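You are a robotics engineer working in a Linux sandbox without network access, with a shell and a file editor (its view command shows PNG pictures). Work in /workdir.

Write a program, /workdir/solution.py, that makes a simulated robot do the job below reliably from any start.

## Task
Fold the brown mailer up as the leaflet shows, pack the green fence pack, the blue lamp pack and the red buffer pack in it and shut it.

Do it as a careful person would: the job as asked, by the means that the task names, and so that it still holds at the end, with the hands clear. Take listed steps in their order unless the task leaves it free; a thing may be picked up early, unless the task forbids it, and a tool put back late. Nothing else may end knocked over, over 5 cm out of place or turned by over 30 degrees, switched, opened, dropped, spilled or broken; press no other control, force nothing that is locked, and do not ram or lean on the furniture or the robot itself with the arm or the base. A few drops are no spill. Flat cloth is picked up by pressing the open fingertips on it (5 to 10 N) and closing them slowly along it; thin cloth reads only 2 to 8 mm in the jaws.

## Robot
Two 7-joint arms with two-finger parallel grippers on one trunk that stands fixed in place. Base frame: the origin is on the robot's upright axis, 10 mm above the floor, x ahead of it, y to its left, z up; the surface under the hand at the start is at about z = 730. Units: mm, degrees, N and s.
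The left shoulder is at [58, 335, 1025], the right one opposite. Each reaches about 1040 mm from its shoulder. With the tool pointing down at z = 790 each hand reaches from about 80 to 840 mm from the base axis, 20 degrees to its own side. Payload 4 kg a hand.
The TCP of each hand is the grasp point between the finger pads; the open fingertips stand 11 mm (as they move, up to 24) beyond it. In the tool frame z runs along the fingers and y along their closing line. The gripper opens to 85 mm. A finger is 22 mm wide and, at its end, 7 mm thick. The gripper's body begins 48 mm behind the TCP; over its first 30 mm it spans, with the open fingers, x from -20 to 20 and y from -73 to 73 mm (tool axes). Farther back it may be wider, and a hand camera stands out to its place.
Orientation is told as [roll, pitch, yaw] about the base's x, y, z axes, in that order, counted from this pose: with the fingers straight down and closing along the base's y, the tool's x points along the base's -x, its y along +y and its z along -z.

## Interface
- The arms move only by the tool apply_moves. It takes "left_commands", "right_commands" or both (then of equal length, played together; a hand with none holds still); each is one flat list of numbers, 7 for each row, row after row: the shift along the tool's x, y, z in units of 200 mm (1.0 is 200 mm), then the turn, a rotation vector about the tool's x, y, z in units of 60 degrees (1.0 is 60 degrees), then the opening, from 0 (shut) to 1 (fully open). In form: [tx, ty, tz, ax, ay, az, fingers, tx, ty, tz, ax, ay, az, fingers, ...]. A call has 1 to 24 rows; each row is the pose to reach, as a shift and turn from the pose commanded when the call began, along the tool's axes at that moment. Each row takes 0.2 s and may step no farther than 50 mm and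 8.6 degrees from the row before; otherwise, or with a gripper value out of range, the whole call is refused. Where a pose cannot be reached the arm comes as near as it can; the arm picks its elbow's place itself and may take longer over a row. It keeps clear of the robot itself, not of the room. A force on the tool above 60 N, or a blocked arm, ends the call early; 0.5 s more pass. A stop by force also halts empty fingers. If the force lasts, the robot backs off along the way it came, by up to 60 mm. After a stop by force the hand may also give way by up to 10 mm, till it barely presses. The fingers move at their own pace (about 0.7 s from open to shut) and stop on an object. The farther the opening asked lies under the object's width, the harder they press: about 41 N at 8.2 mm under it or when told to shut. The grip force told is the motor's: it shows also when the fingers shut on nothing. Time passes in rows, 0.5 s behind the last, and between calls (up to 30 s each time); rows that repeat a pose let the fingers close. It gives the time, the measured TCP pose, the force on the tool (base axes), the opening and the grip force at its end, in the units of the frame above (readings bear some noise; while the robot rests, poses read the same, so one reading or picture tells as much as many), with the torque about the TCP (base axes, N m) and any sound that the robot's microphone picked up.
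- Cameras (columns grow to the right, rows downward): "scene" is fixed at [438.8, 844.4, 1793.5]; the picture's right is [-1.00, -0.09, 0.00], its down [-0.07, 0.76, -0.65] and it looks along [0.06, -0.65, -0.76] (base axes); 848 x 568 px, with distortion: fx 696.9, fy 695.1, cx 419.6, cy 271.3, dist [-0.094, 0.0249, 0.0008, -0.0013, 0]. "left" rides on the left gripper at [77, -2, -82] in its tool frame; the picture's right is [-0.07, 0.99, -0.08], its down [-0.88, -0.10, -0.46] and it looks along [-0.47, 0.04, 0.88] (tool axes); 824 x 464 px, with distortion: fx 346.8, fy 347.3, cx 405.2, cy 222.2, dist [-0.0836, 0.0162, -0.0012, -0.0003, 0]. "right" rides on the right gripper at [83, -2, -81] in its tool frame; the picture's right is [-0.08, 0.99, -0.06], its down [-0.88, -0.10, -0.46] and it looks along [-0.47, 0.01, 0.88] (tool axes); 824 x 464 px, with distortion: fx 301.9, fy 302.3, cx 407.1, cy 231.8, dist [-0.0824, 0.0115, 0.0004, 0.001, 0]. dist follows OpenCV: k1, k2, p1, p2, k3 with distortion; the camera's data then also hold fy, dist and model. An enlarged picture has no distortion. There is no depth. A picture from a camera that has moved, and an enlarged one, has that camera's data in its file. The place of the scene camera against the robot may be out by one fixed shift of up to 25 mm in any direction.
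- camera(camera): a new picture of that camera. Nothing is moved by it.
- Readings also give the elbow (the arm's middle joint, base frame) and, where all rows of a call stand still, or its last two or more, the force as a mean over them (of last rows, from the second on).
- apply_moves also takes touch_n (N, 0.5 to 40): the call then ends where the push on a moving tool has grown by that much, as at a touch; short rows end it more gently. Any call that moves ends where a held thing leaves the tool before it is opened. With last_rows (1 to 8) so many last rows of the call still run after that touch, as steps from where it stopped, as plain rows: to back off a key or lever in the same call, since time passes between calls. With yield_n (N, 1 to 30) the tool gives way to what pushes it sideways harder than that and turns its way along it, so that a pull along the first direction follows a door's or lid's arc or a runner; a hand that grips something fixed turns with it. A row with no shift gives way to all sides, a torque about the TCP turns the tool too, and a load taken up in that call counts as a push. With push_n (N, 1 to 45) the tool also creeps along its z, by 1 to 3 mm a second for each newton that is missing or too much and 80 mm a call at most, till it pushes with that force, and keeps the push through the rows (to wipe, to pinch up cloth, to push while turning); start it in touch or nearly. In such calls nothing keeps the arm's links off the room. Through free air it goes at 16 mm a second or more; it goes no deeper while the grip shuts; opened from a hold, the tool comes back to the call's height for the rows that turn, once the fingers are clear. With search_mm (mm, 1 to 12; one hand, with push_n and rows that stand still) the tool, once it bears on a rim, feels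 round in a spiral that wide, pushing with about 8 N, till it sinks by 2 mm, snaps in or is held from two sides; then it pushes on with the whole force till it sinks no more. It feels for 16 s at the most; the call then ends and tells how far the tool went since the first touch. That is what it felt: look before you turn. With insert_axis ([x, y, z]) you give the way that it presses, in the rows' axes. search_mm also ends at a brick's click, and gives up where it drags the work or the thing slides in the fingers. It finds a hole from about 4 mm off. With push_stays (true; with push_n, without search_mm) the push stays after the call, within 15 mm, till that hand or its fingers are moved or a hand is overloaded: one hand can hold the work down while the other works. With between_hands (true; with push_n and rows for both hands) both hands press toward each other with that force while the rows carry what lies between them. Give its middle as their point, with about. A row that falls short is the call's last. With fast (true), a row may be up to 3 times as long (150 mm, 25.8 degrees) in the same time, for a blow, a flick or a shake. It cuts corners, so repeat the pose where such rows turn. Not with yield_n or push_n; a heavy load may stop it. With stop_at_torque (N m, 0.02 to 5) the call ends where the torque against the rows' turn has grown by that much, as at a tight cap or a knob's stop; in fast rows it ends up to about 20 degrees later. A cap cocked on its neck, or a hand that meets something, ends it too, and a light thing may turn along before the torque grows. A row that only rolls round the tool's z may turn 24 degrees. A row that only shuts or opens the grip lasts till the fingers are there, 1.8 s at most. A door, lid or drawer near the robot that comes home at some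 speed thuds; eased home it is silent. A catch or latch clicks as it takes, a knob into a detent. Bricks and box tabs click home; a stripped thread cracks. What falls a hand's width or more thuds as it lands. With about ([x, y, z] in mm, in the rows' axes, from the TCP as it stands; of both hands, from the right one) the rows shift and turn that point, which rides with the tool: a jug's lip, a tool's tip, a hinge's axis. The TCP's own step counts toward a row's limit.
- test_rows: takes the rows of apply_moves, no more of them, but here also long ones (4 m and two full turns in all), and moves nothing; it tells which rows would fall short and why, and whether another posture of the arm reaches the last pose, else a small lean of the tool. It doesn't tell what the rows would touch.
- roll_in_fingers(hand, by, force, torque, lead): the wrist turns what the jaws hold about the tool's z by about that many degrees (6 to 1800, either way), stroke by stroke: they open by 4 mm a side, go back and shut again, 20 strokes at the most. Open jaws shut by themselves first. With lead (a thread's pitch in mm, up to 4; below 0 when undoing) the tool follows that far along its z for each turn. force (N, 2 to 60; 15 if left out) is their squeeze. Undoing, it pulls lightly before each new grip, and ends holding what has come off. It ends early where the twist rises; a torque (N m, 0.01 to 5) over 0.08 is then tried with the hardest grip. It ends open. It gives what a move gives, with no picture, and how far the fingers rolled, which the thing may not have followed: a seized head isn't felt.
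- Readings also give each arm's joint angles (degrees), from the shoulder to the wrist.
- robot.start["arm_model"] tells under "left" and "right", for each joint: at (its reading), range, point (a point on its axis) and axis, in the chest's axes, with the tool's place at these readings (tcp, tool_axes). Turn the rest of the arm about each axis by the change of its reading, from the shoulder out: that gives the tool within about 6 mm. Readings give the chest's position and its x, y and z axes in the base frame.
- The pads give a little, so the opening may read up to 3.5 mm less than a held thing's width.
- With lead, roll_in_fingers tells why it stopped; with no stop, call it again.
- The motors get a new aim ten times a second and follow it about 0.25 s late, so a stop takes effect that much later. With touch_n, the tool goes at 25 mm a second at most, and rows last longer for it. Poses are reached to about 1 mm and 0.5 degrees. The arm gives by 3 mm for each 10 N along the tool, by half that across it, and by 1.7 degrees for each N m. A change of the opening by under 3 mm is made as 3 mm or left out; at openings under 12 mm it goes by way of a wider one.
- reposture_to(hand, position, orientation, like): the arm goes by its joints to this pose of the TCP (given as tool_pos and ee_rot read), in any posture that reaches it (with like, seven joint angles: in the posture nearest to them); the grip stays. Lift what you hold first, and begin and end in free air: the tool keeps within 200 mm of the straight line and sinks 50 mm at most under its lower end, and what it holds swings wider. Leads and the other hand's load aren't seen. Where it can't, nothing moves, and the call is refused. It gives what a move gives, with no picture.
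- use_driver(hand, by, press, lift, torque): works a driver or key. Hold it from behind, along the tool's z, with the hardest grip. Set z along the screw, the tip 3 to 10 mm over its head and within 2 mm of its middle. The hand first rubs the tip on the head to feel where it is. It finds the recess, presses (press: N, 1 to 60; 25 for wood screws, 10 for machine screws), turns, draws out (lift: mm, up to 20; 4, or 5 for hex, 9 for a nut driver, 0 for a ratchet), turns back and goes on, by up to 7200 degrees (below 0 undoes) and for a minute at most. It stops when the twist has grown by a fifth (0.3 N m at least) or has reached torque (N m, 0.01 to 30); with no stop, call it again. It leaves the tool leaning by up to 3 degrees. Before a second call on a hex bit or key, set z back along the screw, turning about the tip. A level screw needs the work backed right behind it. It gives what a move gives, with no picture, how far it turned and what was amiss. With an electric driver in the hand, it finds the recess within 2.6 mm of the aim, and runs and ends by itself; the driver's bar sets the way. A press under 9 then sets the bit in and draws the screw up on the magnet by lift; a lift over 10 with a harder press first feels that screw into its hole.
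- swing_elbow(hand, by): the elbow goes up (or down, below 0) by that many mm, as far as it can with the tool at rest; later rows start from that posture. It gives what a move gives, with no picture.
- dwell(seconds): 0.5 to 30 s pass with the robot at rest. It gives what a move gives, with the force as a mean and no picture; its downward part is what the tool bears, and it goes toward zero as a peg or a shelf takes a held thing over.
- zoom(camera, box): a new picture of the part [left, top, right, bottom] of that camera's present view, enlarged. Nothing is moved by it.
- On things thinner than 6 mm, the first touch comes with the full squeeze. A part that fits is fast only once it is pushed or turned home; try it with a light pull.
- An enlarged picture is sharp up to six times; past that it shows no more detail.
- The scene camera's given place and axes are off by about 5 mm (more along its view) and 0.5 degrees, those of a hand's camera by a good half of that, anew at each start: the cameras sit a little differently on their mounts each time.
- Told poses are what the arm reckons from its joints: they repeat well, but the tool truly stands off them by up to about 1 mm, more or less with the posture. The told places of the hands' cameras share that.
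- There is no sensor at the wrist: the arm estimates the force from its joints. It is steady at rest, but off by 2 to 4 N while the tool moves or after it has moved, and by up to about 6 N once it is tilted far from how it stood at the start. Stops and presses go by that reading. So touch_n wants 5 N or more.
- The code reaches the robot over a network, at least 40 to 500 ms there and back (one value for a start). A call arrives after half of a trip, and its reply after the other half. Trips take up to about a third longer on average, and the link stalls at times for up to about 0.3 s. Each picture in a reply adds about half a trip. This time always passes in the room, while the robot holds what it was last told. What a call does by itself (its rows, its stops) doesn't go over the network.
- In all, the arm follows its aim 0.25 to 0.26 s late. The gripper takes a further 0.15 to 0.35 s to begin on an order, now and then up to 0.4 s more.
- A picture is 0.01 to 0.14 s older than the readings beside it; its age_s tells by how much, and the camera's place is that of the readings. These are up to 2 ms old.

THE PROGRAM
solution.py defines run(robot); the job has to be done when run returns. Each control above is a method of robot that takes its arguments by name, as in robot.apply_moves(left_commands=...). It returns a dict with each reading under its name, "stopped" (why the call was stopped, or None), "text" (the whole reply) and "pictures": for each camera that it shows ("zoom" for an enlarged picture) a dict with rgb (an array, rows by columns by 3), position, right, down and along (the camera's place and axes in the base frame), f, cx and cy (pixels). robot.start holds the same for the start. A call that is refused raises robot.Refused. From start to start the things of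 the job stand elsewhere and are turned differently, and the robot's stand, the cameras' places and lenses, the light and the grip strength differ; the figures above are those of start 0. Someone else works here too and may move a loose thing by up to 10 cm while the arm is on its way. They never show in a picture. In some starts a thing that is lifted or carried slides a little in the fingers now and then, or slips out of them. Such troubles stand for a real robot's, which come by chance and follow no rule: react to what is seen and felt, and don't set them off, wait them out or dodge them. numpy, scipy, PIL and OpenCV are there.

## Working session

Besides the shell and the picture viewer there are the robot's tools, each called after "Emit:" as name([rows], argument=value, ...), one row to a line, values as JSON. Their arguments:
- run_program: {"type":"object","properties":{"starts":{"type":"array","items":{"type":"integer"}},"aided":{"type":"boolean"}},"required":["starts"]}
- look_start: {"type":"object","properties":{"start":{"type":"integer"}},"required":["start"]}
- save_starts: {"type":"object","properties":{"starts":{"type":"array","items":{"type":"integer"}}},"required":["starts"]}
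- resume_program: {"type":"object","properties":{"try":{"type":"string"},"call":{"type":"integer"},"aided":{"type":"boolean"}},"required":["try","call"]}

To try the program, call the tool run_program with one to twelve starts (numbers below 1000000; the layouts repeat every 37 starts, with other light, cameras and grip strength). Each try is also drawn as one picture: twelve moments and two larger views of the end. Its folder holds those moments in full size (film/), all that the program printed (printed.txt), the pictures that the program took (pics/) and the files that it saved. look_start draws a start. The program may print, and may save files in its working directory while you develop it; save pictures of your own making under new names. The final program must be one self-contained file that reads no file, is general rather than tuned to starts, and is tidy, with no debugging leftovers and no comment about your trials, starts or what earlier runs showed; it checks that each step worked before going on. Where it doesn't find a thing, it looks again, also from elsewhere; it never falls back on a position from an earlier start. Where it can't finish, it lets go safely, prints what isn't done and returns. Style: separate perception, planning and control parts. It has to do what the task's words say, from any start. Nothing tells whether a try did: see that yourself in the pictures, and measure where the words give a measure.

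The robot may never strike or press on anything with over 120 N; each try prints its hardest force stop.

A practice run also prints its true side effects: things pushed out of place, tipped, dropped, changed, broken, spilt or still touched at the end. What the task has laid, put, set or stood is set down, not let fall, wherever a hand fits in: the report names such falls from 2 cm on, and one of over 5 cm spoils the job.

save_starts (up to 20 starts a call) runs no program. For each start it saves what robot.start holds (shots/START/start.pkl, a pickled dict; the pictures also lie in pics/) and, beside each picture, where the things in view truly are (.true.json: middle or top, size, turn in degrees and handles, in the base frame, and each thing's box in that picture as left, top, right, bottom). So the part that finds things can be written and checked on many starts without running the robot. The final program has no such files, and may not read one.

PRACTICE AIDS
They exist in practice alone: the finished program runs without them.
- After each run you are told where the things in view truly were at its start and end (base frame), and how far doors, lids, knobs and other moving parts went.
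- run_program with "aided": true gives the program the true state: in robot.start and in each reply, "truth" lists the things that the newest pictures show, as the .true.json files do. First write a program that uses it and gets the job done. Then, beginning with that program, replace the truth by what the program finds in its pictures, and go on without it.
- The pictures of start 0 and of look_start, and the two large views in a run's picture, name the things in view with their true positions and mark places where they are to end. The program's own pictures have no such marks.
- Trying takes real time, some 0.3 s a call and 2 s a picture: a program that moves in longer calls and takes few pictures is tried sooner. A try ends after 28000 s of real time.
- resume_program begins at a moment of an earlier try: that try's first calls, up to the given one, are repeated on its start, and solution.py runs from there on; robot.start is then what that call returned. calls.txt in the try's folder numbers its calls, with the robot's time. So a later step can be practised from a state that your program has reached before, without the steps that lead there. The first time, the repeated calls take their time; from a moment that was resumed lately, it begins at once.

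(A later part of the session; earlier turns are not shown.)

```bash
cd /workdir && cat src/30_control.py && cat dev/mk && cat src/00_head.py
```

```text
# ======================================================================================
# Control
# ======================================================================================

UPRIGHT = np.diag([-1.0, 1.0, -1.0])   # tool axes at zero roll, pitch and yaw
LET_GO = "held thing left"             # also told when bare fingertips merely lift off a surface


class Trouble(Exception):
    """A step cannot go on as planned."""


class Arms:
    """Plays plans on the robot and keeps track of what each hand was last told."""

    def __init__(self, robot):
        self.robot, self.reply, self.heard = robot, robot.start, ""
        self.models = {k: ArmModel(robot.start, k) for k in SIDES}
        self.aims = {k: self.pose(k) for k in SIDES}
        self.casts, self.grasped_at = {}, {}

    def reading(self, k, name):
        return np.array(self.reply[f"{HAND[k]}_{name}"], float)

    def pose(self, k):
        axes = Rotation.from_euler("xyz", self.reading(k, "ee_rot"), degrees=True).as_matrix() @ UPRIGHT
        return Pose(self.reading(k, "tool_pos"), axes, float(np.clip(self.reading(k, "width"), 0, OPEN)))

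    def call(self, control, **arguments):
        try:
            self.reply = getattr(self.robot, control)(**arguments)
        except self.robot.Refused as refusal:
            raise Trouble(f"the robot refused: {refusal}") from None
        self.heard += str(self.reply.get("heard") or "")

    def view(self, k):
        picture = self.robot.camera(camera=HAND[k])["pictures"][HAND[k]]
        if k not in self.casts:
            self.casts[k] = colour_cast(picture["rgb"])
        return View(HAND[k], picture, self.casts[k], self.pose(k))

    def send(self, rows, **options):
        """One call of rows; gives why it was stopped, if it was."""
        for k, poses in rows.items():
            aim = self.aims[k]
            options[f"{HAND[k]}_commands"] = [float(number) for pose in poses for number in (
                *(pose.p - aim.p) @ aim.R / 200, *turn_of(aim.R.T @ pose.R) / 60, np.clip(pose.gap / OPEN, 0, 1))]
        self.call("apply_moves", **options)
        self.aims.update({k: poses[-1] for k, poses in rows.items()})
        wanted, stopped = dict(self.aims), self.reply["stopped"]
        short = [k for k in rows if f"{HAND[k]} hand out of reach" in self.reply["text"]]
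        for k in SIDES if stopped else short:
            self.aims[k] = self.pose(k)._replace(gap=wanted[k].gap)
        for k in short:
            if np.linalg.norm(wanted[k].p - self.aims[k].p) > 25 or np.abs(wanted[k].R - self.aims[k].R).max() > 0.15:
                raise Trouble(f"the {HAND[k]} hand fell short")
        if stopped and len(rows) == 1 and (LET_GO in stopped or "touch_n" in options):
            # A stop leaves both arms slack where they are, so the idle one has to take up its hold again.
            for k in set(SIDES) - set(rows):
                if np.linalg.norm(wanted[k].p - self.aims[k].p) > 2:
                    self.follow({k: [wanted[k]]})
        return stopped

    def follow(self, paths, pace=45, touch=None):
        """Move through the poses; gives whether a touch ended that early."""
        rows, first = fill_rows(self.aims, paths, pace, 8), 0
        for _ in range(40):
            part = {k: poses[first:first + 24] for k, poses in rows.items()}
            if not all(part.values()):
                return False
            stopped = self.send(part, **({"touch_n": touch} if touch else {}))
            if not stopped:
                first += 24
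            elif LET_GO in stopped:
                first += int(re.search(r"row (\d+)|$", stopped).group(1) or 1) - 1
            elif touch:
                return True
            else:
                raise Trouble(stopped)
        raise Trouble("the arms keep stopping")

    def play(self, plan):
        shifts, tighter = {k: np.zeros(3) for k in SIDES}, dict.fromkeys(SIDES, 0)
        self.heard, self.grasped_at = "", {}
        for move in plan:
            joints = {k: self.reading(k, "joint angles") for k in SIDES}
            paths = {k: [Pose(pose.p + shifts[k] + self.models[k].give(joints[k], pose.push), pose.R, pose.gap - tighter[k])
                         for pose in path] for k, path in move.paths.items()}
            touched = self.follow(paths, move.pace, move.touch)
            if move.anchors:
                shifts.update({k: self.pose(k).p - path[-1].p for k, path in move.paths.items()})
            elif touched:
                raise Trouble("something is in the way")
            for k in paths if move.insists else ():
                self.insist(k, paths[k][-1])
            if move.holds:
                tighter[move.holds[0]] += self.tighten(*move.holds)
            if move.wait:
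                self.call("dwell", seconds=move.wait)

    def insist(self, k, pose):
        """Urge a hand down bit by bit till it is as low as the pose, then take the strain off."""
        for _ in range(14):
            if self.pose(k).p[2] > pose.p[2] + 1:
                self.follow({k: [raised(self.aims[k], -1.2)]})
        self.follow({k: [pose]})

    def holds(self, k, least, most, force=4):
        return least <= self.reading(k, "width") <= most and self.reading(k, "grip_force") > force

    def tighten(self, k, least, most):
        """Close the jaws bit by bit till they hold something this wide; gives how far they had to close."""
        before = self.aims[k].gap
        while not self.holds(k, least, most, force=14):
            if self.aims[k].gap < least:
                raise Trouble(f"the {HAND[k]} hand does not hold what it should")
            self.follow({k: [raised(self.aims[k], 0, self.aims[k].gap - 3.1)]})
        self.grasped_at.setdefault(k, self.aims[k])
        return before - self.aims[k].gap

    def take_posture(self, k, pose, joints):
        orientation = Rotation.from_matrix(pose.R @ UPRIGHT).as_euler("xyz", degrees=True)
        self.call("reposture_to", hand=HAND[k], position=pose.p.tolist(), orientation=orientation.tolist(), like=joints.tolist())
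        self.aims[k] = pose._replace(gap=self.aims[k].gap)

    def prepare(self, plans):
        """Pick the first plan that both arms can follow with ease, else the easiest, and pose the arms for it."""
        options = []
        for plan in plans:
            postures = {k: self.models[k].best_posture([self.aims[k]] + poses_of(plan, k) + [self.aims[k]]) for k in SIDES}
            options.append((min(margin for _, margin in postures.values()), plan, postures))
            if options[-1][0] >= 8:
                break
        _, plan, postures = max(options, key=lambda option: option[0])
        for k, (joints, _) in postures.items():
            if np.abs(joints - self.reading(k, "joint angles")).max() > 6:
                self.take_posture(k, self.aims[k], joints)
        return plan

    def go_to(self, poses):
        """Move through free air: straight if the arms can, else by their joints."""
        try:
            self.follow({k: [pose] for k, pose in poses.items()})
        except Trouble:
            for k, pose in poses.items():
                self.take_posture(k, pose, self.models[k].best_posture([pose])[0])
            self.follow({k: [pose] for k, pose in poses.items()})

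    def withdraw(self):
        """Put back what is carried, loosen the grips and draw the hands back along their fingers."""
        for k in SIDES:
            with suppress(Trouble):
                if k in self.grasped_at and self.holds(k, 30, OPEN):
                    here, there = self.aims[k], self.grasped_at[k]._replace(gap=self.aims[k].gap)
                    self.follow({k: [raised(here, 40), raised(there, here.p[2] + 40 - there.p[2])]}, pace=20)
                    self.follow({k: [raised(there, -10)]}, pace=4, touch=6)
                loose = raised(self.pose(k), 0, self.pose(k).gap + 12 * self.holds(k, 1, OPEN))
                self.follow({k: [loose] * 4 + [backed(loose, 70), raised(backed(loose, 70), 30)]}, pace=15)
#!/usr/bin/env python3
"""mk [final] | mk [last=N] [from=RUN:STEP[:ATTEMPT]] [scene=0]"""
import sys,glob,pickle,re
sys.path.insert(0,'/workdir/dev'); from u import rundir
o=dict(a.split('=') if '=' in a else (a,1) for a in sys.argv[1:])
s='\n\n\n'.join(open(f).read().strip('\n') for f in sorted(glob.glob('/workdir/src/*.py')))+'\n'
if 'final' not in o:
    many=[]
    for one in o['from'].split(',') if 'from' in o else []:
        r,first,*a=one.split(':'); first=int(first); f=open(rundir(r)+'/steps.pkl','rb'); saved=None
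        while not saved or (saved['step'],saved['attempt'])!=(first,int(a[0]) if a else 0): saved=pickle.load(f)
        many.append(saved); print(rundir(r).split('/')[-1],'call',saved['call'])
    s+=f"import pickle\n_FIRST,_LAST,_CALL,_SCENE,_SAVED=0,{o.get('last',99)},0,{o.get('scene',1)},None\n_MANY=pickle.loads({pickle.dumps(many)!r})\n_OPT={o!r}\n"+open('/workdir/dev/hook.py').read()
open('/workdir/solution.py','w').write(s); exec(compile(s,'solution.py','exec'),{})
"""Fold a roll-end mailer from its flat blank, put three packs in it and shut it.

The file has five parts: geometry, perception, planning, control and the job itself.
Lengths are in mm, angles in degrees and forces in N.

The mailer's frame has its origin on the table under the middle of the floor panel, with u along
the front wall (to the right), v toward the lid and z up.  A side is -1 (left) or +1 (right).
"""
import re
from collections import namedtuple
from contextlib import suppress
from functools import lru_cache, partial
from itertools import product

import cv2
import numpy as np
from scipy.optimize import least_squares
from scipy.spatial.transform import Rotation

# ======================================================================================
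# Geometry
# ======================================================================================

U, V, Z = np.eye(3)
SIDES = (-1, 1)
HAND = {-1: "left", 1: "right"}
WALLS = {"front": -1, "back": 1}
OPEN = 85.0           # full opening of the jaws
CAMERA = np.array([80, 0, -82])   # about where a hand camera sits in the tool frame
SQUARE = -90          # yaw of a mailer whose front wall faces the robot

CARD = 3.0            # thickness of the card
WALL_TOP = 7.2        # width of the strip on top of a side wall
EAR_INSET = 3.3       # from the side crease in to the ears' creases
WING_INSET = 11.3     # from the side crease in to the wings' creases
LID_SHORT = 3.7       # the lid is this much shorter than the floor is wide
TUCK_SHORT = 6.3      # the tuck flap is this much shorter than the walls are high
WING_SHORT = 9.0      # and so is a wing
EAR_SHORT = 4.3       # an ear ends this far from the middle of its side
PACK_HEIGHT = 16.5    # about how thick a pack is


def sin(degrees):
    return np.sin(np.radians(degrees))


def cos(degrees):
    return np.cos(np.radians(degrees))


def unit(vector):
    return np.asarray(vector, float) / np.linalg.norm(vector)


def rot(axis, degrees):
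    """Rotation matrix about a unit axis."""
    return cv2.Rodrigues(np.asarray(axis, float) * np.radians(degrees))[0]


def turn_of(matrix):
    """Rotation vector of a matrix, in degrees."""
    return Rotation.from_matrix(matrix).as_rotvec(degrees=True)


def tip_length(gap):
    """How far the fingertips stand beyond the TCP at this opening."""
    return np.sqrt(57.15 ** 2 - (0.4875 * gap - 4.9) ** 2) - 32.94


# A hand's TCP, its axes, its opening and the force that its fingertips are to exert there.
Pose = namedtuple("Pose", "p R gap push", defaults=(np.zeros(3),))
Panel = namedtuple("Panel", "parent hinge axis outline")


@lru_cache(maxsize=8)
def blank_panels(length, width, height):
    """The convex panels of the flat blank by name, each after the one it hangs on."""
    a, b, h = length / 2, width / 2, height
    panels = {}

    def add(name, parent, hinge, outward, sideways, corners):
        hinge = np.array([*hinge, CARD / 2])
        outline = np.array([hinge + out * outward + across * sideways for out, across in corners])
        panels[name] = Panel(parent, hinge, np.cross(outward, Z), outline)

    def mirrored(*corners):
        return list(corners) + [(out, -across) for out, across in reversed(corners)]

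    wall, lid, deep = a - EAR_INSET, a - WING_INSET, width - LID_SHORT
    tuck, ear, wing = h - TUCK_SHORT, b - EAR_SHORT, h - WING_SHORT
    add("floor", None, (0, -b), V, U, mirrored((0, a), (width, a)))
    add("front", "floor", (0, -b), -V, U, mirrored((0, wall), (h - 0.5, wall)))
    add("back", "floor", (0, b), V, U, mirrored((0, wall), (h, wall)))
    add("lid", "back", (0, b + h), V, U, mirrored((0, lid), (deep, lid)))
    add("tuck", "lid", (0, b + h + deep), V, U,
        mirrored((0, lid - 4.2), (tuck - 16.5, lid - 4.9), (tuck - 5, lid - 9.9), (tuck, lid - 21.4)))
    for k, side in HAND.items():
        for name, s in WALLS.items():
            add(f"{side} {name} ear", name, (k * wall, s * b), k * U, s * V,
                [(0, 2), (ear, 2), (ear, h - 18.3), (0.56 * ear, h - 4.6), (0, h - 2.3)])
        add(f"{side} outer", "floor", (k * a, 0), k * U, V, mirrored((0, b + 1.4), (h, b + 1.4)))
        add(f"{side} top", f"{side} outer", (k * (a + h), 0), k * U, V, mirrored((0, b + 1.4), (WALL_TOP, b + 1.4)))
        add(f"{side} inner", f"{side} top", (k * (a + h + WALL_TOP), 0), k * U, V,
            mirrored((0, b - 2.8), (h - 2.3, b - 5.8)))
        add(f"{side} wing", "lid", (k * lid, b + h), k * U, V,
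            [(0, 2.4), (0.3 * wing, 0.045 * width), (0.65 * wing, 0.18 * width), (wing, 0.43 * width),
             (wing, 0.74 * width), (0, deep - 5.6)])
    return panels


def ear_keys(k):
    return [f"{HAND[k]} {wall} ear" for wall in WALLS]


def side_keys(k):
    return [f"{HAND[k]} {part}" for part in ("outer", "top", "inner")]


def flat_mailer(**values):
    """A mailer's state: its place (x, y, z, yaw), its size (L, W, H) and each crease's angle."""
    return {**dict.fromkeys(blank_panels(values["L"], values["W"], values["H"]), 0.0), **values}


def posed_panels(state):
    """The outline and the normal of each panel in the base frame."""
    placed = {None: (rot(Z, state["yaw"]), np.array([state["x"], state["y"], state["z"]]))}
    posed = {}
    for name, panel in blank_panels(state["L"], state["W"], state["H"]).items():
        turn, shift = placed[panel.parent]
        if state[name]:
            fold = rot(panel.axis, state[name])
            turn, shift = turn @ fold, shift + turn @ (panel.hinge - fold @ panel.hinge)
        placed[name] = turn, shift
        posed[name] = panel.outline @ turn.T + shift, turn[:, 2]
    return posed
```

```bash
cd /workdir && dev/mk && cat src/20_planning.py | sed -n 1,330p
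```

```text
# ======================================================================================
# Planning
# ======================================================================================

# One stretch of a plan.  paths: the poses that the hands go through together, by side.  pace: the
# longest step of a row.  wait: seconds to stay at the end.  holds: (side, least, most), the opening
# that a hand must then read.  touch: the force that ends it early.  anchors: whether the rest of the
# plan is shifted by as much as the hand ends off its last pose.  insists: whether the hand is urged
# on till it really is at the height of its last pose.
Move = namedtuple("Move", "paths pace wait holds touch anchors insists", defaults=(45, 0, None, None, False, False))

CREASE_SETS = 10      # seconds for which a fold is held, so that it springs back less
STANDS = 82           # a side wall whose tabs are loose springs back to well under this
PACK_GRIP = 5         # height of the fingertips over the underside of a pack that they hold
TUCKED = 66           # a lid stays farther shut than this only with its tuck flap behind the front wall


def facing(camera, fingers=-Z):
    """Tool axes with the fingers along one direction and the hand camera toward another."""
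    z = unit(fingers)
    x = unit(camera - z * (camera @ z))
    return np.stack([x, np.cross(z, x), z], 1)


def inward(k, tilt):
    """A hand that points in from its own side, tilt off the vertical, with its jaws along v."""
    return rot(V, k * tilt) @ facing(-k * U)


def sweep(start, end, step):
    return np.linspace(start, end, int(np.ceil(abs(end - start) / step)) + 1)


class Site:
    """A frame fixed to the mailer, in which fingertip places are turned into poses."""

    def __init__(self, state, origin=None, axes=None):
        self.state, self.L, self.W, self.H = state, state["L"], state["W"], state["H"]
        self.origin = np.array([state["x"], state["y"], state["z"]]) if origin is None else origin
        self.axes = rot(Z, state["yaw"]) if axes is None else axes

    def changed(self, **values):
        return Site({**self.state, **values})

    def turned(self, turn, about, lift=0.0):
        return Site(self.state, self.world(about - turn @ about) + lift * Z, self.axes @ turn)

    def world(self, points):
        return self.origin + np.asarray(points, float) @ self.axes.T

    def local(self, points):
        return (points - self.origin) @ self.axes

    def pose(self, tip, turn, gap=0.0, push=np.zeros(3)):
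        axes = self.axes @ turn
        return Pose(self.world(tip) - axes[:, 2] * tip_length(gap), axes, gap, self.axes @ push)

    def square(self):
        """The same place with the axes of a mailer that squarely faces the robot."""
        return Site(self.state, self.origin, rot(Z, SQUARE))

    def beside(self, k, turn, gap=0.0, v=-40):
        """A place outside the standing lid's reach, where a hand is free to turn."""
        return self.pose(self.local(self.square().world([k * (self.L / 2 + 125), v, 215])), turn, gap)


def backed(pose, distance, gap=None):
    """The pose drawn back along its fingers, bearing on nothing."""
    return Pose(pose.p - distance * pose.R[:, 2], pose.R, pose.gap if gap is None else gap)


def raised(pose, height, gap=None):
    """The pose lifted, bearing on nothing."""
    return Pose(pose.p + height * Z, pose.R, pose.gap if gap is None else gap)


def lookout(state, k, number=0):
    """A pose from which a hand sees the mailer (0 to 3), the table beside it (4 to 6) or a side wall (7, 8).

    Each step begins and ends at number 0.
    """
    camera, turn = [([k * 260, 10, 370], inward(k, 60)),
                    ([k * 230, -90, 400], rot(U, 15) @ inward(k, 50)),
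                    ([k * 150, 130, 330], rot(U, 5) @ facing(V)),
                    ([k * 130, 40, 290], inward(k, 35)),
                    ([k * 370, -20, 380], inward(k, 28)),
                    ([k * 300, 50, 430], inward(k, 35)),
                    ([k * 460, -40, 400], inward(k, 35)),
                    ([k * 160, -35, 300], inward(k, 20)),
                    ([k * 50, -35, 300], inward(k, 20))][number]
    square = Site(state).square()
    return Pose(square.world(camera) - square.axes @ turn @ CAMERA, square.axes @ turn, OPEN)


def lid_side(state):
    """The side of the robot toward which the lid lies."""
    return 1 if cos(state["yaw"]) < 0 else -1


def press(k, pose):
    """Come down on a spot and bear on it with the pose's push."""
    return [Move({k: [raised(pose, 12)]}), Move({k: [raised(pose, 0), pose]}, pace=4)]


def let_up(k, pose):
    return [Move({k: [raised(pose, 0), raised(pose, 4)]}, pace=4), Move({k: [raised(pose, 25)]})]


def pinch(k, pose, gap, least, most, anchors=False):
    """Bring the open jaws down astride an upright piece of card and shut them on it."""
    return [Move({k: [backed(pose, 0, gap)]}, pace=20),
            Move({k: [raised(pose, 0)]}, holds=(k, least, most), anchors=anchors)]


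def let_go(k, pose, gap, distance):
    return [Move({k: [raised(pose, 0)]}, pace=4), Move({k: [raised(pose, 0, gap)]}),
            Move({k: [backed(pose, distance, gap)]}, pace=25)]


def flap_hold(m, k):
    """Both fingertips on a flat side wall, with the hand leaning out of the lid's way."""
    askew = m.state["yaw"] - SQUARE
    tip = [k * (m.L / 2 + m.H - 10 + 40 * abs(sin(askew))), 0, CARD + 11 * sin(50)]
    return m.pose(tip, rot(Z, -askew) @ inward(k, 50), OPEN, -25 * Z)


def front_grip(m, k, u=0.0):
    angle, radius = m.state["front"], m.H - 38
    return m.pose([u, -m.W / 2 - radius * cos(angle), 1.5 + radius * sin(angle)], rot(U, 90 - angle) @ inward(k, 0))


def take_front(m, k, u=0.0):
    grip = front_grip(m, k, u)
    return [Move({k: [m.beside(k, inward(k, 20), 40, -90), backed(grip, 70, 40)]})] + pinch(k, grip, 40, 1.5, 5)


def leave_front(m, k, u=0.0):
    return let_go(k, front_grip(m, k, u), 40, 70) + [Move({k: [m.beside(k, inward(k, 20), 40, -90)]})]


def wall_grip(m, k):
    """The jaws astride a finished side wall, holding the tray down."""
    return m.pose([k * (m.L / 2 - 3.5), -25, m.H - 32], rot(U, 22) @ facing(-V), 0, -15 * Z)


def take_wall(m, k):
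    grip = wall_grip(m, k)
    return ([Move({k: [m.beside(k, rot(U, 22) @ facing(-V), 30), backed(grip, 70, 30)]})]
            + pinch(k, grip, 30, 6, 14) + [Move({k: [grip]}, pace=4)])


def leave_wall(m, k):
    return let_go(k, wall_grip(m, k), 30, 70) + [Move({k: [m.beside(k, rot(U, 22) @ facing(-V), 30)]})]


def bear_on_wall(m, k):
    """Hold the tray down from outside by a side wall's top, out of the lid's way; and the way to let go."""
    tilt = rot(V, k * 50)
    hold = m.pose(np.array([k * (m.L / 2 - 2), 10, m.H + CARD]) + tilt @ U * k * 15, tilt @ facing(-V), 30, -25 * Z)
    aside = m.beside(k, tilt @ facing(-V), 30)
    return [Move({k: [aside, backed(raised(hold, 12), 40)]})] + press(k, hold), let_up(k, hold) + [Move({k: [aside]})]


def lift_front_edge(m, k, attempt):
    """Bear on the front wall's cut edge with the back of the shut fingers and carry it up by friction."""
    u, down = [(30, 3), (55, 0), (10, 4), (45, 2)][attempt % 4]
    start = m.state["front"] if m.state["front"] > 4 else 0

    def at(angle, out=0, z=0, push=(0, 0, 0)):
        radius = m.H + out
        return m.pose([k * u, -m.W / 2 - 6.5 - radius * cos(angle), radius * sin(angle) + z - min(start, 2)],
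                      inward(k, 0), 0, rot(U, -angle) @ push)

    plan = [Move({k: [at(start, 14, 25)]})]
    if not start:
        plan = [Move({k: [at(0, -18, 12)]}), Move({k: [at(0, -18, CARD, -15 * Z)]}, pace=2, touch=6, anchors=True),
                Move({k: [at(0, -18, 8), at(0, 6, 8)]}, pace=8)]
    meet = [at(start, out, push=-down * Z) for out in (5, 3, 1)] + [at(start, push=17 * V - down * Z)]
    angles = [start + more for more in (0, 2, 5, 9, 14)] + list(sweep(start + 20, 90, 7))
    up = [at(angle, push=(0, 17, 7 * min(1, (angle - start) / 19))) for angle in angles]
    return plan + [Move({k: meet}, pace=3, anchors=True), Move({k: up}, wait=3),
                   Move({k: [at(83), at(76, 2), at(72, 6), at(72, 20)]}, pace=8), Move({k: [at(40, 30)]})]


def plan_front(m, k, attempt):
    """Raise the front wall and push it far past upright, so that it springs back to about upright."""
    def at(angle, out=0):
        radius, drop = np.interp(angle, [60, 90], [m.H, m.H - 12]), np.interp(angle, [60, 90], [12, 0])
        clear = np.interp(angle, [90, 120], [14, 7]) + out
        return m.pose([k * 58, -m.W / 2 - radius * cos(angle) - clear, 2.5 + radius * sin(angle) - drop], inward(k, 0))

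    hold = m.pose([-k * 16, m.W / 2 - 20, 5.5], rot(U, -13) @ facing(V), OPEN, -38 * Z)
    aside = {-k: [m.beside(-k, facing(V), OPEN, 40)], k: [m.beside(k, inward(k, 20), 0, -70)]}
    return ([Move(aside), Move({-k: [raised(hold, 100)], k: [raised(at(35, 12), 60)]})] + press(-k, hold)
            + (lift_front_edge(m, k, attempt) if m.state["front"] < 42 else [])
            + [Move({k: [at(35, 12)] + [at(angle) for angle in sweep(35, 146, 10)]}, wait=CREASE_SETS),
               Move({k: [at(angle) for angle in sweep(135, 70, 13)] + [raised(at(70, 10), 60)]})]
            + let_up(-k, hold) + [Move({-k: [raised(hold, 110)]}), Move(aside)])


def plan_raise_back(m, k, swivel, attempt):
    """Tilt the blank by its front wall, lay a wing of the lid on the other hand and let that hand lift it."""
    def under_wing(angle, out=0):
        # The fingers lie flat and reach far in, since a wing that is lifted by its edge folds instead of the wall.
        radius, turn = m.H + 0.6 * m.W, rot(Z, -k * np.interp(angle, [25, 72], [swivel, min(swivel, -10)]))
        edge = [k * (m.L / 2 - WING_INSET + m.H - WING_SHORT), m.W / 2 + radius * cos(angle), radius * sin(angle) - 11]
        return m.pose(edge + turn @ [k * (out - 46), 13 * sin(angle), 0], turn @ inward(k, 75))

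    tilted = m.turned(rot(V, -k * (17 + attempt)), -k * U * (m.L / 2 + 2 * m.H))
    held, grip = (-k, 1.5, 5), front_grip(m, -k)
    hold = m.pose([0, 5, CARD + 1], rot(U, 7) @ inward(-k, 0), 14, -25 * Z)
    above = backed(hold, m.H + 25)
    return (take_front(m, -k)
            + [Move({-k: [front_grip(tilted, -k)]}, pace=10, holds=held),
               Move({k: [raised(under_wing(21, 65), 90), under_wing(21, 50)]}, holds=held),
               Move({k: [under_wing(21)]}, pace=15, holds=held), Move({-k: [grip]}, pace=10)]
            + let_go(-k, grip, 40, 60) + [Move({-k: [above]})] + press(-k, hold)
            + [Move({k: [under_wing(angle) for angle in sweep(25, 95, 7)]}, wait=CREASE_SETS),
               Move({k: [under_wing(angle) for angle in sweep(88, 33, 9)] + [under_wing(33, 65), raised(under_wing(33, 100), 120)]})]
            + let_up(-k, hold) + [Move({-k: [above, m.beside(-k, inward(-k, 20), 40)]})])


def behind_lid(m, k, angle, radius=None, u=None, tilt=50, lean=None):
    """The shut fingers behind the back wall's plane; by default just inside the tuck flap's side edge."""
    radius = m.H + m.W + 11 - 0.2 * angle if radius is None else radius
    u = m.L / 2 - 35 - 0.1 * angle if u is None else u
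    lean = np.interp(angle, [15, 60], [22, 0]) if lean is None else lean
    tip = [k * u, m.W / 2 - 1.5 + radius * cos(angle) + 12 * sin(angle), max(13, 1.5 + radius * sin(angle) - 12 * cos(angle))]
    return m.pose(tip, rot(U, lean) @ rot(V, k * tilt) @ facing(V))


def plan_overfold_back(m, k):
    """Lift the lid past upright, slide down behind the back wall and push that far over."""
    hold, start, low = flap_hold(m, -k), min(m.state["back"] - 18, 50), m.H - 7
    approach = [m.beside(k, rot(V, k * 50) @ facing(V), 0, 120), raised(behind_lid(m, k, start, u=m.L / 2 + 50), 70),
                behind_lid(m, k, start, u=m.L / 2 + 10)]
    way = ([behind_lid(m, k, angle) for angle in sweep(start, 100, 10)]
           + [behind_lid(m, k, 103, low + 120, 50, 45, -15), behind_lid(m, k, 106, low + 70, 40, 30, -15),
              behind_lid(m, k, 110, low, 20, 15, -12)])
    over = [behind_lid(m, k, angle, low, 20, 15, -5) for angle in (120, 130, 139, 147)]
    back = over[-2::-1] + way[:-5:-1] + [behind_lid(m, k, angle) for angle in (90, 80, 70)]
    return (press(-k, hold) + [Move({k: approach + way + over}, wait=CREASE_SETS),
                               Move({k: back + [behind_lid(m, k, 70, u=m.L / 2 + 125)]})]
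            + let_up(-k, hold))


def plan_slide(m, k, goal):
    """Slide the mailer over the table by its front wall."""
    return (take_front(m, k)
            + [Move({k: [raised(front_grip(Site(state), k), 2) for state in slide_states(m.state, goal.state)]},
                    pace=10, holds=(k, 1.5, 5))]
            + leave_front(goal, k))


def slide_states(state, goal):
    """The places on the way, on which the shift leads and the turn follows."""
    return [{**state, **{key: state[key] + part * (goal[key] - state[key]) for key, part in
                         (("x", min(1, 2 * share)), ("y", min(1, 3 * share)), ("yaw", share))}}
            for share in np.linspace(0, 1, 13)]


def room_around(state, things):
    """How far the nearest of these points lies from the floor panel and the low parts of the side walls."""
    u, v = ((things - [state["x"], state["y"]]) @ rot(Z, state["yaw"])[:2, :2]).T
    left, right = (2 * state["H"] + 8 if state[f"{side} outer"] < 25 else 50 for side in HAND.values())
    beyond = np.maximum(u - right, -u - left) - state["L"] / 2
    return np.maximum(beyond, np.abs(v) - state["W"] / 2 - 5).min(initial=100)


def footprint(state):
    """The convex outline of the mailer as seen from above."""
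    return cv2.convexHull(np.concatenate([outline[:, :2] for outline, _ in posed_panels(state).values()]).astype(np.float32))


def handier_place(state, table, things):
    """A place square before the robot, within the known table, to which the way is free; None if it gains little."""
    def awkward(one):
        return 3 * abs(one["yaw"] - SQUARE) + max(abs(one["x"] - 495) - 15, 0) + 0.6 * max(abs(one["y"]) - 30, 0)

    def cost(one):
        return awkward(one) + 0.1 * np.hypot(one["x"] - state["x"], one["y"] - state["y"])

    def free(one):
        floor = posed_panels(one)["floor"][0][:, :2].tolist()
        return room_around(one, things) >= needed and all(cv2.pointPolygonTest(table, at, True) > -15 for at in floor)

    needed = min(10, room_around(state, things) - 2)
    places = [{**state, "x": state["x"] + x, "y": state["y"] + y, "yaw": yaw} for x in range(-80, 121, 20)
              for y in range(-120, 121, 20) for yaw in sweep(SQUARE, state["yaw"], 8)]
    places = sorted((place for place in places if awkward(place) < awkward(state) - 20), key=cost)
    return next((place for place in places if all(map(free, slide_states(state, place)[:0:-1]))), None)


def plan_ears(m, k):
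    """Start each ear of a side with the shut fingers, then drive the open jaws between both as a wedge."""
    def root(wall, z):
        return WALLS[wall] * (m.W / 2 + (z + 7) / np.tan(np.radians(m.state[wall])))

    # Beside the blank the fingers keep above the packs; the wedge goes in low, where it spreads the walls least.
    hold, turn, high, low = flap_hold(m, -k), inward(k, 58), 33, 18
    crease, outside = m.L / 2 - EAR_INSET, m.L / 2 + m.W / 2 + 12
    plan = press(-k, hold)
    for wall, s in WALLS.items():
        if m.state[f"{HAND[k]} {wall} ear"] < 45:
            tips = [[k * (crease + 40 * cos(angle) + 12 * sin(angle)), root(wall, high) + s * (12 * cos(angle) - 40 * sin(angle)), high]
                    for angle in sweep(-12, 118, 13)]
            tips = [[k * outside, tips[0][1], high]] + tips + [[k * outside, tips[-1][1], high]]
            plan += [Move({k: [m.pose(tips[0], turn)]}), Move({k: [m.pose(tip, turn) for tip in tips]}, pace=20)]
    middle, half = (root("back", low) + root("front", low)) / 2, (root("back", low) - root("front", low)) / 2
    radius = m.W / 2 - EAR_SHORT - 11
    gap = 2 * (half - 14.2 - radius * sin(152))
    wedge = [m.pose([k * u, middle, low], turn, width) for u, width in
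             ((outside, gap + 12), (crease + 8, gap + 12), (crease - 5, gap), (crease + radius * cos(152), gap))]
    return (plan + [Move({k: wedge[:1] * 3}), Move({k: wedge[1:]}, pace=8, wait=CREASE_SETS),
                    Move({k: [wedge[0]._replace(gap=gap)]}, pace=15)] + let_up(-k, hold))


def under_side(m, k, angle, v, turn, out=0):
    radius = 2 * m.H - 14
    return m.pose([k * (m.L / 2 + radius * cos(angle) + 9 * sin(angle) + out), v, 1.5 + radius * sin(angle) - 9 * cos(angle)], turn)


def plan_raise_side(m, k):
    """Tilt the mailer by its front wall, so that the other hand gets under a side wall and lifts it."""
    u, held = -k * 35, (-k, 1.5, 5)
    far_flap_flat = m.state[f"{HAND[-k]} outer"] < 10
    tilted = m.turned(rot(V, -k * 9), -k * U * m.L / 2, 13 if far_flap_flat else 8)
    entry = np.degrees(np.arcsin(41 / (2 * m.H - 14)))   # the fingers come in higher than the packs on the table

    def at(angle, out=0):
```

```bash
cd /workdir && cat src/20_planning.py | sed -n 330,620p
```

```text
    def at(angle, out=0):
        return under_side(m, k, angle, -m.W / 2 + 28, inward(k, 58), out)

    return (take_front(m, -k, u)
            + [Move({-k: [front_grip(tilted, -k, u)]}, pace=8, holds=held),
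               Move({k: [raised(at(entry, 58), 50), at(entry, 53)]}, holds=held),
               Move({k: [at(entry), at(14)]}, pace=20, holds=held),
               Move({-k: [front_grip(m.changed(front=89), -k, u)]}, pace=8),
               Move({k: [at(angle) for angle in sweep(20, 85, 8)]}, wait=4),
               Move({k: [at(angle) for angle in sweep(75, 35, 13)] + [at(35, 70)]})]
            + leave_front(m.changed(front=83), -k, u))


def to_ears(m, k, grip):
    return [raised(m.beside(k, facing(-V), 24), 20), backed(grip, 150, 24), backed(grip, m.H, 24)]


def plan_straighten(m, k, wall):
    """Take an end wall that has sagged outward by one of its ears, and stand it up again."""
    s = WALLS[wall]

    def at(angle, push=0):
        site = m.turned(rot(U, s * (angle - 90)), s * V * m.W / 2 + Z * CARD / 2)
        return site.pose([k * (m.L / 2 - EAR_INSET), s * 22 + 4, 20], rot(U, 14 * (s > 0)) @ facing(-V), 0, -push * Z)

    start = m.state[wall]
    return ([Move({k: to_ears(m, k, at(start))})] + pinch(k, at(start), 24, 1.5, 5)
            + [Move({k: [at(angle, 4) for angle in sweep(start, 92, 4)]}, wait=6), Move({k: [at(88), at(85), at(83)]})]
            + let_go(k, at(82), 24, m.H) + [Move({k: to_ears(m, k, at(82))[1::-1]})])


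def hold_by_ears(m, k):
    """How to pinch the ends of both ears of a side, to draw them down, which stands both walls up, and to let go."""
    length = m.W / 2 - EAR_SHORT
    # A wall that is drawn past upright catches the top of the side wall.
    drop = 1.05 * length * cos(min(max(m.state["front"] + 1, m.state["back"]) + 0.5, 90))
    z = max(8, m.H - 72) + drop
    ends = [s * (m.W / 2 - (length - (z + 8) * cos(m.state[wall])) / sin(m.state[wall])) for wall, s in WALLS.items()]
    grip = m.pose([k * (m.L / 2 - EAR_INSET), np.mean(ends) + 1, z], rot(U, 6) @ facing(-V))
    gap = np.clip(8 + 2 * length * max(abs(cos(m.state[key])) for key in ear_keys(k)), 18, 46)
    return ([Move({k: to_ears(m, k, grip)})] + pinch(k, grip, gap, 1.5, 5, anchors=True),
            [Move({k: [raised(grip, -drop)]}, pace=3, insists=True)],
            let_go(k, raised(grip, -drop), 18, m.H) + [Move({k: to_ears(m, k, grip)[1::-1]})])


def plan_lock_side(m, k):
    """Stand a side wall up, roll its inner half over the ears and squeeze it till its tabs are in the floor."""
    side, turn, v, edge = HAND[k], rot(U, 5) @ facing(-V), -10, m.L / 2 - 4

    def roll(angle, site=m, tilt=0):
        axes = rot(V, k * np.interp(angle, [0, 60], [15, tilt]))
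        finger = np.array([k * (edge - 47 * sin(angle) + 7 * cos(angle)), v, m.H + 47 * cos(angle) + 5 * sin(angle)])
        return site.pose(finger + axes @ U * k * 31.5, axes @ turn, 56)

    def lift(angle, out=0):
        return under_side(m, k, angle, v, rot(V, k * np.interp(angle, [40, 90], [50, 15])) @ turn, out)

    def astride(z, gap, lean=5, rock=0):
        tip = [k * (m.L / 2 + 1 - max(gap, 10) / 2), 72 * sin(lean) - 18 * cos(lean) - 4, z]
        return m.pose(tip, rot(V, k * rock) @ rot(U, lean) @ facing(-V), gap)

    start, low = m.state[f"{side} outer"] - 15, max(12, m.H - 63)
    aside = raised(m.beside(k, rot(V, k * 40) @ turn), 20)
    other_stands = m.state[f"{HAND[-k]} outer"] > STANDS
    take, erect, leave = (take_wall(m, -k), [], leave_wall(m, -k)) if other_stands else hold_by_ears(m, -k)
    if m.state[f"{side} outer"] > STANDS:
        fold = erect + [Move({k: [aside, backed(roll(135), 70), roll(135)]})]
    else:
        if m.state[f"{side} top"] + m.state[f"{side} inner"] < 45:
            stand, rolled = [lift(start, 50)] + [lift(angle) for angle in sweep(start, 90, 10)], 0
        else:
            stand = [roll(85, m.turned(rot(V, k * (90 - angle)), k * U * m.L / 2), 25) for angle in sweep(start + 5, 90, 8)]
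            stand, rolled = [backed(stand[0], 50)] + stand, 110
        fold = ([Move({k: [aside] + stand}, wait=3)] + erect
                + [Move({k: [roll(angle) for angle in sweep(rolled, 135, 15)]}, wait=6)])

    # The tabs drag on the floor, so the hard squeeze comes low down and rocks, which lets the inner wall ride up.
    squeeze = [astride(low, gap) for gap in (40, 25, 0, 0)] + [astride(low, 0, rock=rock) for rock in (4, 8, 8, 4, 0) * 2]
    # Then the hand leans so far that its palm can press the wall home before the fingertips meet the floor.
    lean = np.interp(m.H, [66, 81], [32, 10])
    palm_down = m.H - 74 * cos(lean) + 16 * sin(lean)
    seat = [astride(palm_down + 6 - 6 * share, 10, lean)._replace(push=-30 * share * Z) for share in np.linspace(0, 1, 8)]
    return (take + fold + [Move({k: squeeze}, pace=10, wait=2), Move({k: [astride(low, 10)] * 2}), Move({k: seat}, wait=5)]
            + let_go(k, seat[-1], 22, m.H + 5) + [Move({k: [m.beside(k, turn)]})] + leave)


def pack_slope(k, pack):
    """The level direction along a pack toward which a hand's camera is to stand, and how steeply the pack rises that way."""
    along = rot(Z, pack.yaw) @ U
    sense = np.sign(along @ [0.5, k, 0])
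    return sense * along, (sense * pack.pitch + 90) % 180 - 90


def over_pack(k, pack, height, gap):
    """A hand at some height over its grip on a pack, with the jaws across it."""
    along, slope = pack_slope(k, pack)
    axes = rot(np.cross(along, Z), np.clip(slope, 0, 45)) @ facing(along)
    tip = np.array(pack[:3]) + (height + PACK_GRIP - pack.height / 2) * Z
    return Pose(tip - axes[:, 2] * tip_length(gap), axes, gap)


def lies_in_tray(m, pack):
    """Whether a pack is inside the walls and low enough for the lid."""
    u, v, z = m.local(np.array(pack[:3]))
    return abs(u) < m.L / 2 and abs(v) < m.W / 2 and z + np.abs(pack_axes(pack)[2]) @ pack[5:] / 2 < m.H - 4


def plan_pack(m, k, pack, below):
    """Take a pack by its long sides and set it down in the middle of the tray, on those below it."""
    gap, wide, held = pack.width - 5, pack.width + 13, (k, pack.width - 12, pack.width + 6)
    slope, (start, _, level) = pack_slope(k, pack)[1], m.local(np.array(pack[:3]))
    high, rest = m.H + 32 + abs(slope) / 3, CARD + below * PACK_HEIGHT + PACK_GRIP

    def tray(u, z, opening=gap, lean=0):
        return m.pose([k * u, 0, z], rot(U, lean) @ inward(k, np.clip(-slope, 0, 35)), opening)

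    # The hand leans away from the open lid, so that its knuckles pass the wing.
    way = [tray(u, high, lean=15) for u in ([m.L / 2 + 85, 0] if k * start > m.L / 2 else [0])]
    inside = max(m.H - 10, rest + 22)
    down = [tray(0, z) for z in (*sweep(inside - 4, rest + 14, 5), *sweep(rest + 12, CARD - 4, 2))]
    return [Move({k: [over_pack(k, pack, 30, wide)]}, pace=25),
            Move({k: [over_pack(k, pack, 0, wide)]}, pace=5, touch=8),
            Move({k: [over_pack(k, pack, 0, gap)]}, holds=held),
            Move({k: [over_pack(k, pack, 25, gap)]}, pace=8, holds=held),
            Move({k: [over_pack(k, pack, high - level, gap), *way, tray(0, high)]}, pace=25, holds=held),
            Move({k: [tray(0, inside)]}, pace=5, touch=8), Move({k: down}, touch=6, anchors=True),
            Move({k: [raised(down[-1], 0, pack.width + 8)]}),
            Move({k: [raised(down[-1], 20, pack.width + 8)]}, pace=8),
            Move({k: [raised(down[-1], m.H, 20), tray(0, high, 20, 15), tray(m.L / 2 + 100, high + 30, 20, 15)]}, pace=25)]


def lid_site(m):
    """The mailer's frame leant over so that the open lid stands upright in it."""
    back = m.turned(rot(U, m.state["back"] - 90), V * m.W / 2)
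    return back.turned(rot(U, m.state["lid"]), V * m.W / 2 + Z * m.H)


def plan_tuck(m, k):
    """Take the tuck flap from the side and roll it over; it is left springy, so that it holds the lid shut.

    A lid that hangs half shut is first stood up again by it.
    """
    crease = np.array([k * (m.L / 2 - 38), m.W / 2, m.H + m.W - LID_SHORT + 1.5])

    def at(lid, tuck):
        along = rot(U, tuck) @ Z
        return lid_site(m.changed(lid=lid)).pose(crease + along * (m.H - 35), facing(-along, -k * U - 0.35 * along))

    lid, tuck = m.state["lid"], m.state["tuck"]
    upright, (take, leave) = (-8, bear_on_wall(m, -k)) if lid > 15 else (lid, (take_wall(m, -k), leave_wall(m, -k)))
    aside = raised(m.beside(k, facing(V, -k * U - 0.5 * Z), 50, 30), 60)
    roll = [at(angle, tuck) for angle in sweep(lid, upright, 5)] + [at(upright, angle) for angle in sweep(tuck, 105, 7)]
    return (take + [Move({k: [aside, backed(at(lid, tuck), 100, 50)]})] + pinch(k, at(lid, tuck), 50, 1.5, 5)
            + [Move({k: roll}, wait=5), Move({k: [at(upright, angle) for angle in sweep(105, 60, 7.5)]})]
            + let_go(k, at(upright, 60), 40, 100) + [Move({k: [aside]})] + leave)


def plan_wing(m, k):
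    """Roll a wing in with one finger and squeeze it against the lid, with the other finger behind that."""
    lid, turn, radius, z = lid_site(m), inward(k, 80), m.H - 22, m.H + 0.53 * m.W
    crease, face = m.L / 2 - WING_INSET, m.W / 2 + 1.5

    def at(angle, out=0, behind=0):
        gap = np.interp(angle, [90, 135], [radius + 17, 0.71 * radius + 8])
        finger = face - radius * sin(angle) + 7 * cos(angle) + behind
        return lid.pose([k * (crease + radius * cos(angle) + 5 * sin(angle) + out), finger + gap / 2 + 3.5, z], turn, gap)

    start = np.clip(m.state[f"{HAND[k]} wing"] - 10, 0, 80)
    behind, gap = 22 * max(0, 1 - start / 45), radius * sin(23) + 3.1
    squeeze = lid.pose([k * (crease - radius * cos(23)), face + 1.5 - gap / 2, z], turn, gap)
    return (take_wall(m, -k)
            + [Move({k: [at(start, 70, behind), at(start, 0, behind)] + [at(angle) for angle in sweep(start, 135, 15)]}),
               Move({k: [squeeze] * 3}, wait=CREASE_SETS),
               Move({k: [at(angle) for angle in (135, 135, 120, 105, 90)] + [at(90, 110)]})]
            + leave_wall(m, -k))


def plan_shut(m, k, attempt):
    """With the jaws astride lid and tuck flap, bend the flap in, lead it behind the front wall and press the lid down."""
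    hinge, deep = np.array([0, m.W / 2 + 1, m.H + 1.5]), m.W - LID_SHORT

    def astride(lid, tuck, lever, lean, slack=0):
        up, back, jaws = rot(U, lid) @ Z, rot(U, lid) @ V, rot(U, lean) @ V
        front = hinge + deep * up + rot(U, lid + tuck) @ [0, 1.5, lever]
        gap = (1.5 + (hinge - front) @ back) / (jaws @ back) + slack
        pose = m.pose(front + jaws * gap / 2, rot(U, lean) @ inward(k, 0), gap, (3 * V - 4 * Z) * (slack == 0))
        return pose, (front + jaws * gap - hinge) @ up

    flap = m.H - TUCK_SHORT
    bent = 105 + np.degrees(np.arcsin(flap / deep / 2)) + 4 * attempt
    entry = next(lid for lid in range(30, 90) if deep * cos(lid) + flap * cos(lid + bent) < 0)
    stages = [(2, 85, 25, 0, 10), (15, 95, 28, 0, 8), (30, 106, 34, 5, 2), (entry - 12, bent, flap - 25, 10),
              (entry + 3, bent, flap - 25, 12), (75, 106, 25, 15)]
    reach = astride(*stages[-1])[1]

    def on_lid(lid, force=0):
        return m.pose(hinge + rot(U, lid) @ [0, 1.5, reach] - V * 40, inward(k, 0), 80, -force * Z)

    lid = m.state["back"] + m.state["lid"] - 90
    if lid < TUCKED:
        first = astride(lid, m.state["tuck"], 25, 0, 14)[0]
        over = m.pose([k * (m.L / 2 + 90), 40, m.H + m.W + 85], inward(k, 20), first.gap)
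        tuck_in = ([Move({k: [over, raised(first, 65), raised(first, 15)]})]
                   + [Move({k: [astride(*stage)[0]]}, pace=8) for stage in stages])
    else:
        tuck_in = [Move({k: [raised(on_lid(TUCKED), 30)]})]
    take, leave = bear_on_wall(m, -k)
    return (take + tuck_in
            + [Move({k: [on_lid(77)] * 3}, pace=6),
               Move({k: [on_lid(81), on_lid(85), on_lid(90), on_lid(90, 12)]}, pace=5, wait=CREASE_SETS),
               Move({k: [raised(on_lid(90), 50), m.beside(k, inward(k, 30), 80)]})]
            + leave)


class ArmModel:
    """One arm's kinematics: which posture suits a path, and how far the arm gives under a push."""

    def __init__(self, start, k):
        model, chest = start["arm_model"][HAND[k]], np.array(start["chest axes"]).T
        self.k, self.zero, self.limits = k, np.array(model["at"], float), np.array(model["range"], float)
        self.points = np.array(model["point"]) @ chest.T + start["chest position"]
        self.axes = np.array([unit(axis) for axis in model["axis"]]) @ chest.T
        self.tool = Pose(chest @ model["tcp"] + start["chest position"], chest @ np.array(model["tool_axes"]).T, 0)

    def forward(self, joints):
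        """The tool's pose and each joint's point and axis."""
        turn, shift, points, axes = np.eye(3), np.zeros(3), [], []
        for point, axis, change in zip(self.points, self.axes, joints - self.zero):
            points.append(turn @ point + shift)
            axes.append(turn @ axis)
            turn = turn @ rot(axis, change)
            shift = points[-1] - turn @ point
        return Pose(turn @ self.tool.p + shift, turn @ self.tool.R, 0), np.array(points), np.array(axes)

    def solve(self, joints, pose, rounds, free=np.ones(7)):
        """The joints that reach the pose by the least motion, what is left to go (mm) and the elbow's place."""
        for _ in range(rounds):
            tool, points, axes = self.forward(joints)
            error = np.r_[(pose.p - tool.p) / 1000, np.radians(turn_of(pose.R @ tool.R.T))]
            slopes = np.c_[np.cross(axes, tool.p - points) / 1000, axes].T * free
            step = np.degrees(slopes.T @ np.linalg.solve(slopes @ slopes.T + 1e-4 * np.eye(6), error))
            joints = joints + step * min(1, 20 / (np.abs(step).max() + 1e-9))
        return joints, 1000 * np.linalg.norm(error[:3]), points[3]

    def margin(self, joints, rows):
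        """The least room, in about degrees, that joints and elbow keep while the arm follows the rows."""
        least = 25.0
        for pose in rows:
            joints, miss, elbow = self.solve(joints, pose, 3)
            least = min(least, *(joints - self.limits[:, 0]), *(self.limits[:, 1] - joints), 26 - 10 * miss,
                        (-self.k * elbow[1] - 80) / 5, (elbow[2] - 950) / 8)
        return least

    def give(self, joints, push):
        """How far past a thing the hand must be sent to bear on it with this push."""
        tool, points, axes = self.forward(joints)
        fingers = tool.R[:, 2]
        levers = np.cross(axes, tool.p + 20 * fingers - points)
        return (1.17e-6 * levers.T @ levers + 0.155 * np.eye(3) + 0.145 * np.outer(fingers, fingers)) @ push

    def best_posture(self, poses):
        """The joints to start these poses with, and their margin."""
        rows, options = fill_rows({0: poses[0]}, {0: poses}, 60, 15)[0], []
        for swing in (-50, -30, -70, -10, -90):
            seed = np.array([0.6 * swing, 50, swing, 85, 0, 70, 86], float)
            joints = self.solve(seed, poses[0], 20, free=np.arange(7) != 2)[0]
            options.append((joints, self.margin(joints, rows)))
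            if options[-1][1] >= 20:
                break
        return max(options, key=lambda option: option[1])


def fill_rows(current, paths, pace, turn):
    """Evenly spaced poses, equally many for each hand, from the current poses through the paths."""
    rows = {k: [] for k in paths}
    for index in range(max(map(len, paths.values()))):
        goal = {k: path[min(index, len(path) - 1)] for k, path in paths.items()}
        turns = {k: turn_of(current[k].R.T @ goal[k].R) for k in paths}
        count = max(1, *(int(np.ceil(max(np.linalg.norm(goal[k].p - current[k].p) / pace, np.linalg.norm(turns[k]) / turn)))
                         for k in paths))
        for k in paths:
            rows[k] += [Pose(current[k].p + share * (goal[k].p - current[k].p), current[k].R @ rot(turns[k], share), goal[k].gap)
                        for share in np.arange(1, count + 1) / count]
        current = goal
    return rows


def poses_of(plan, k):
    return [pose for move in plan for pose in move.paths.get(k, [])]
```

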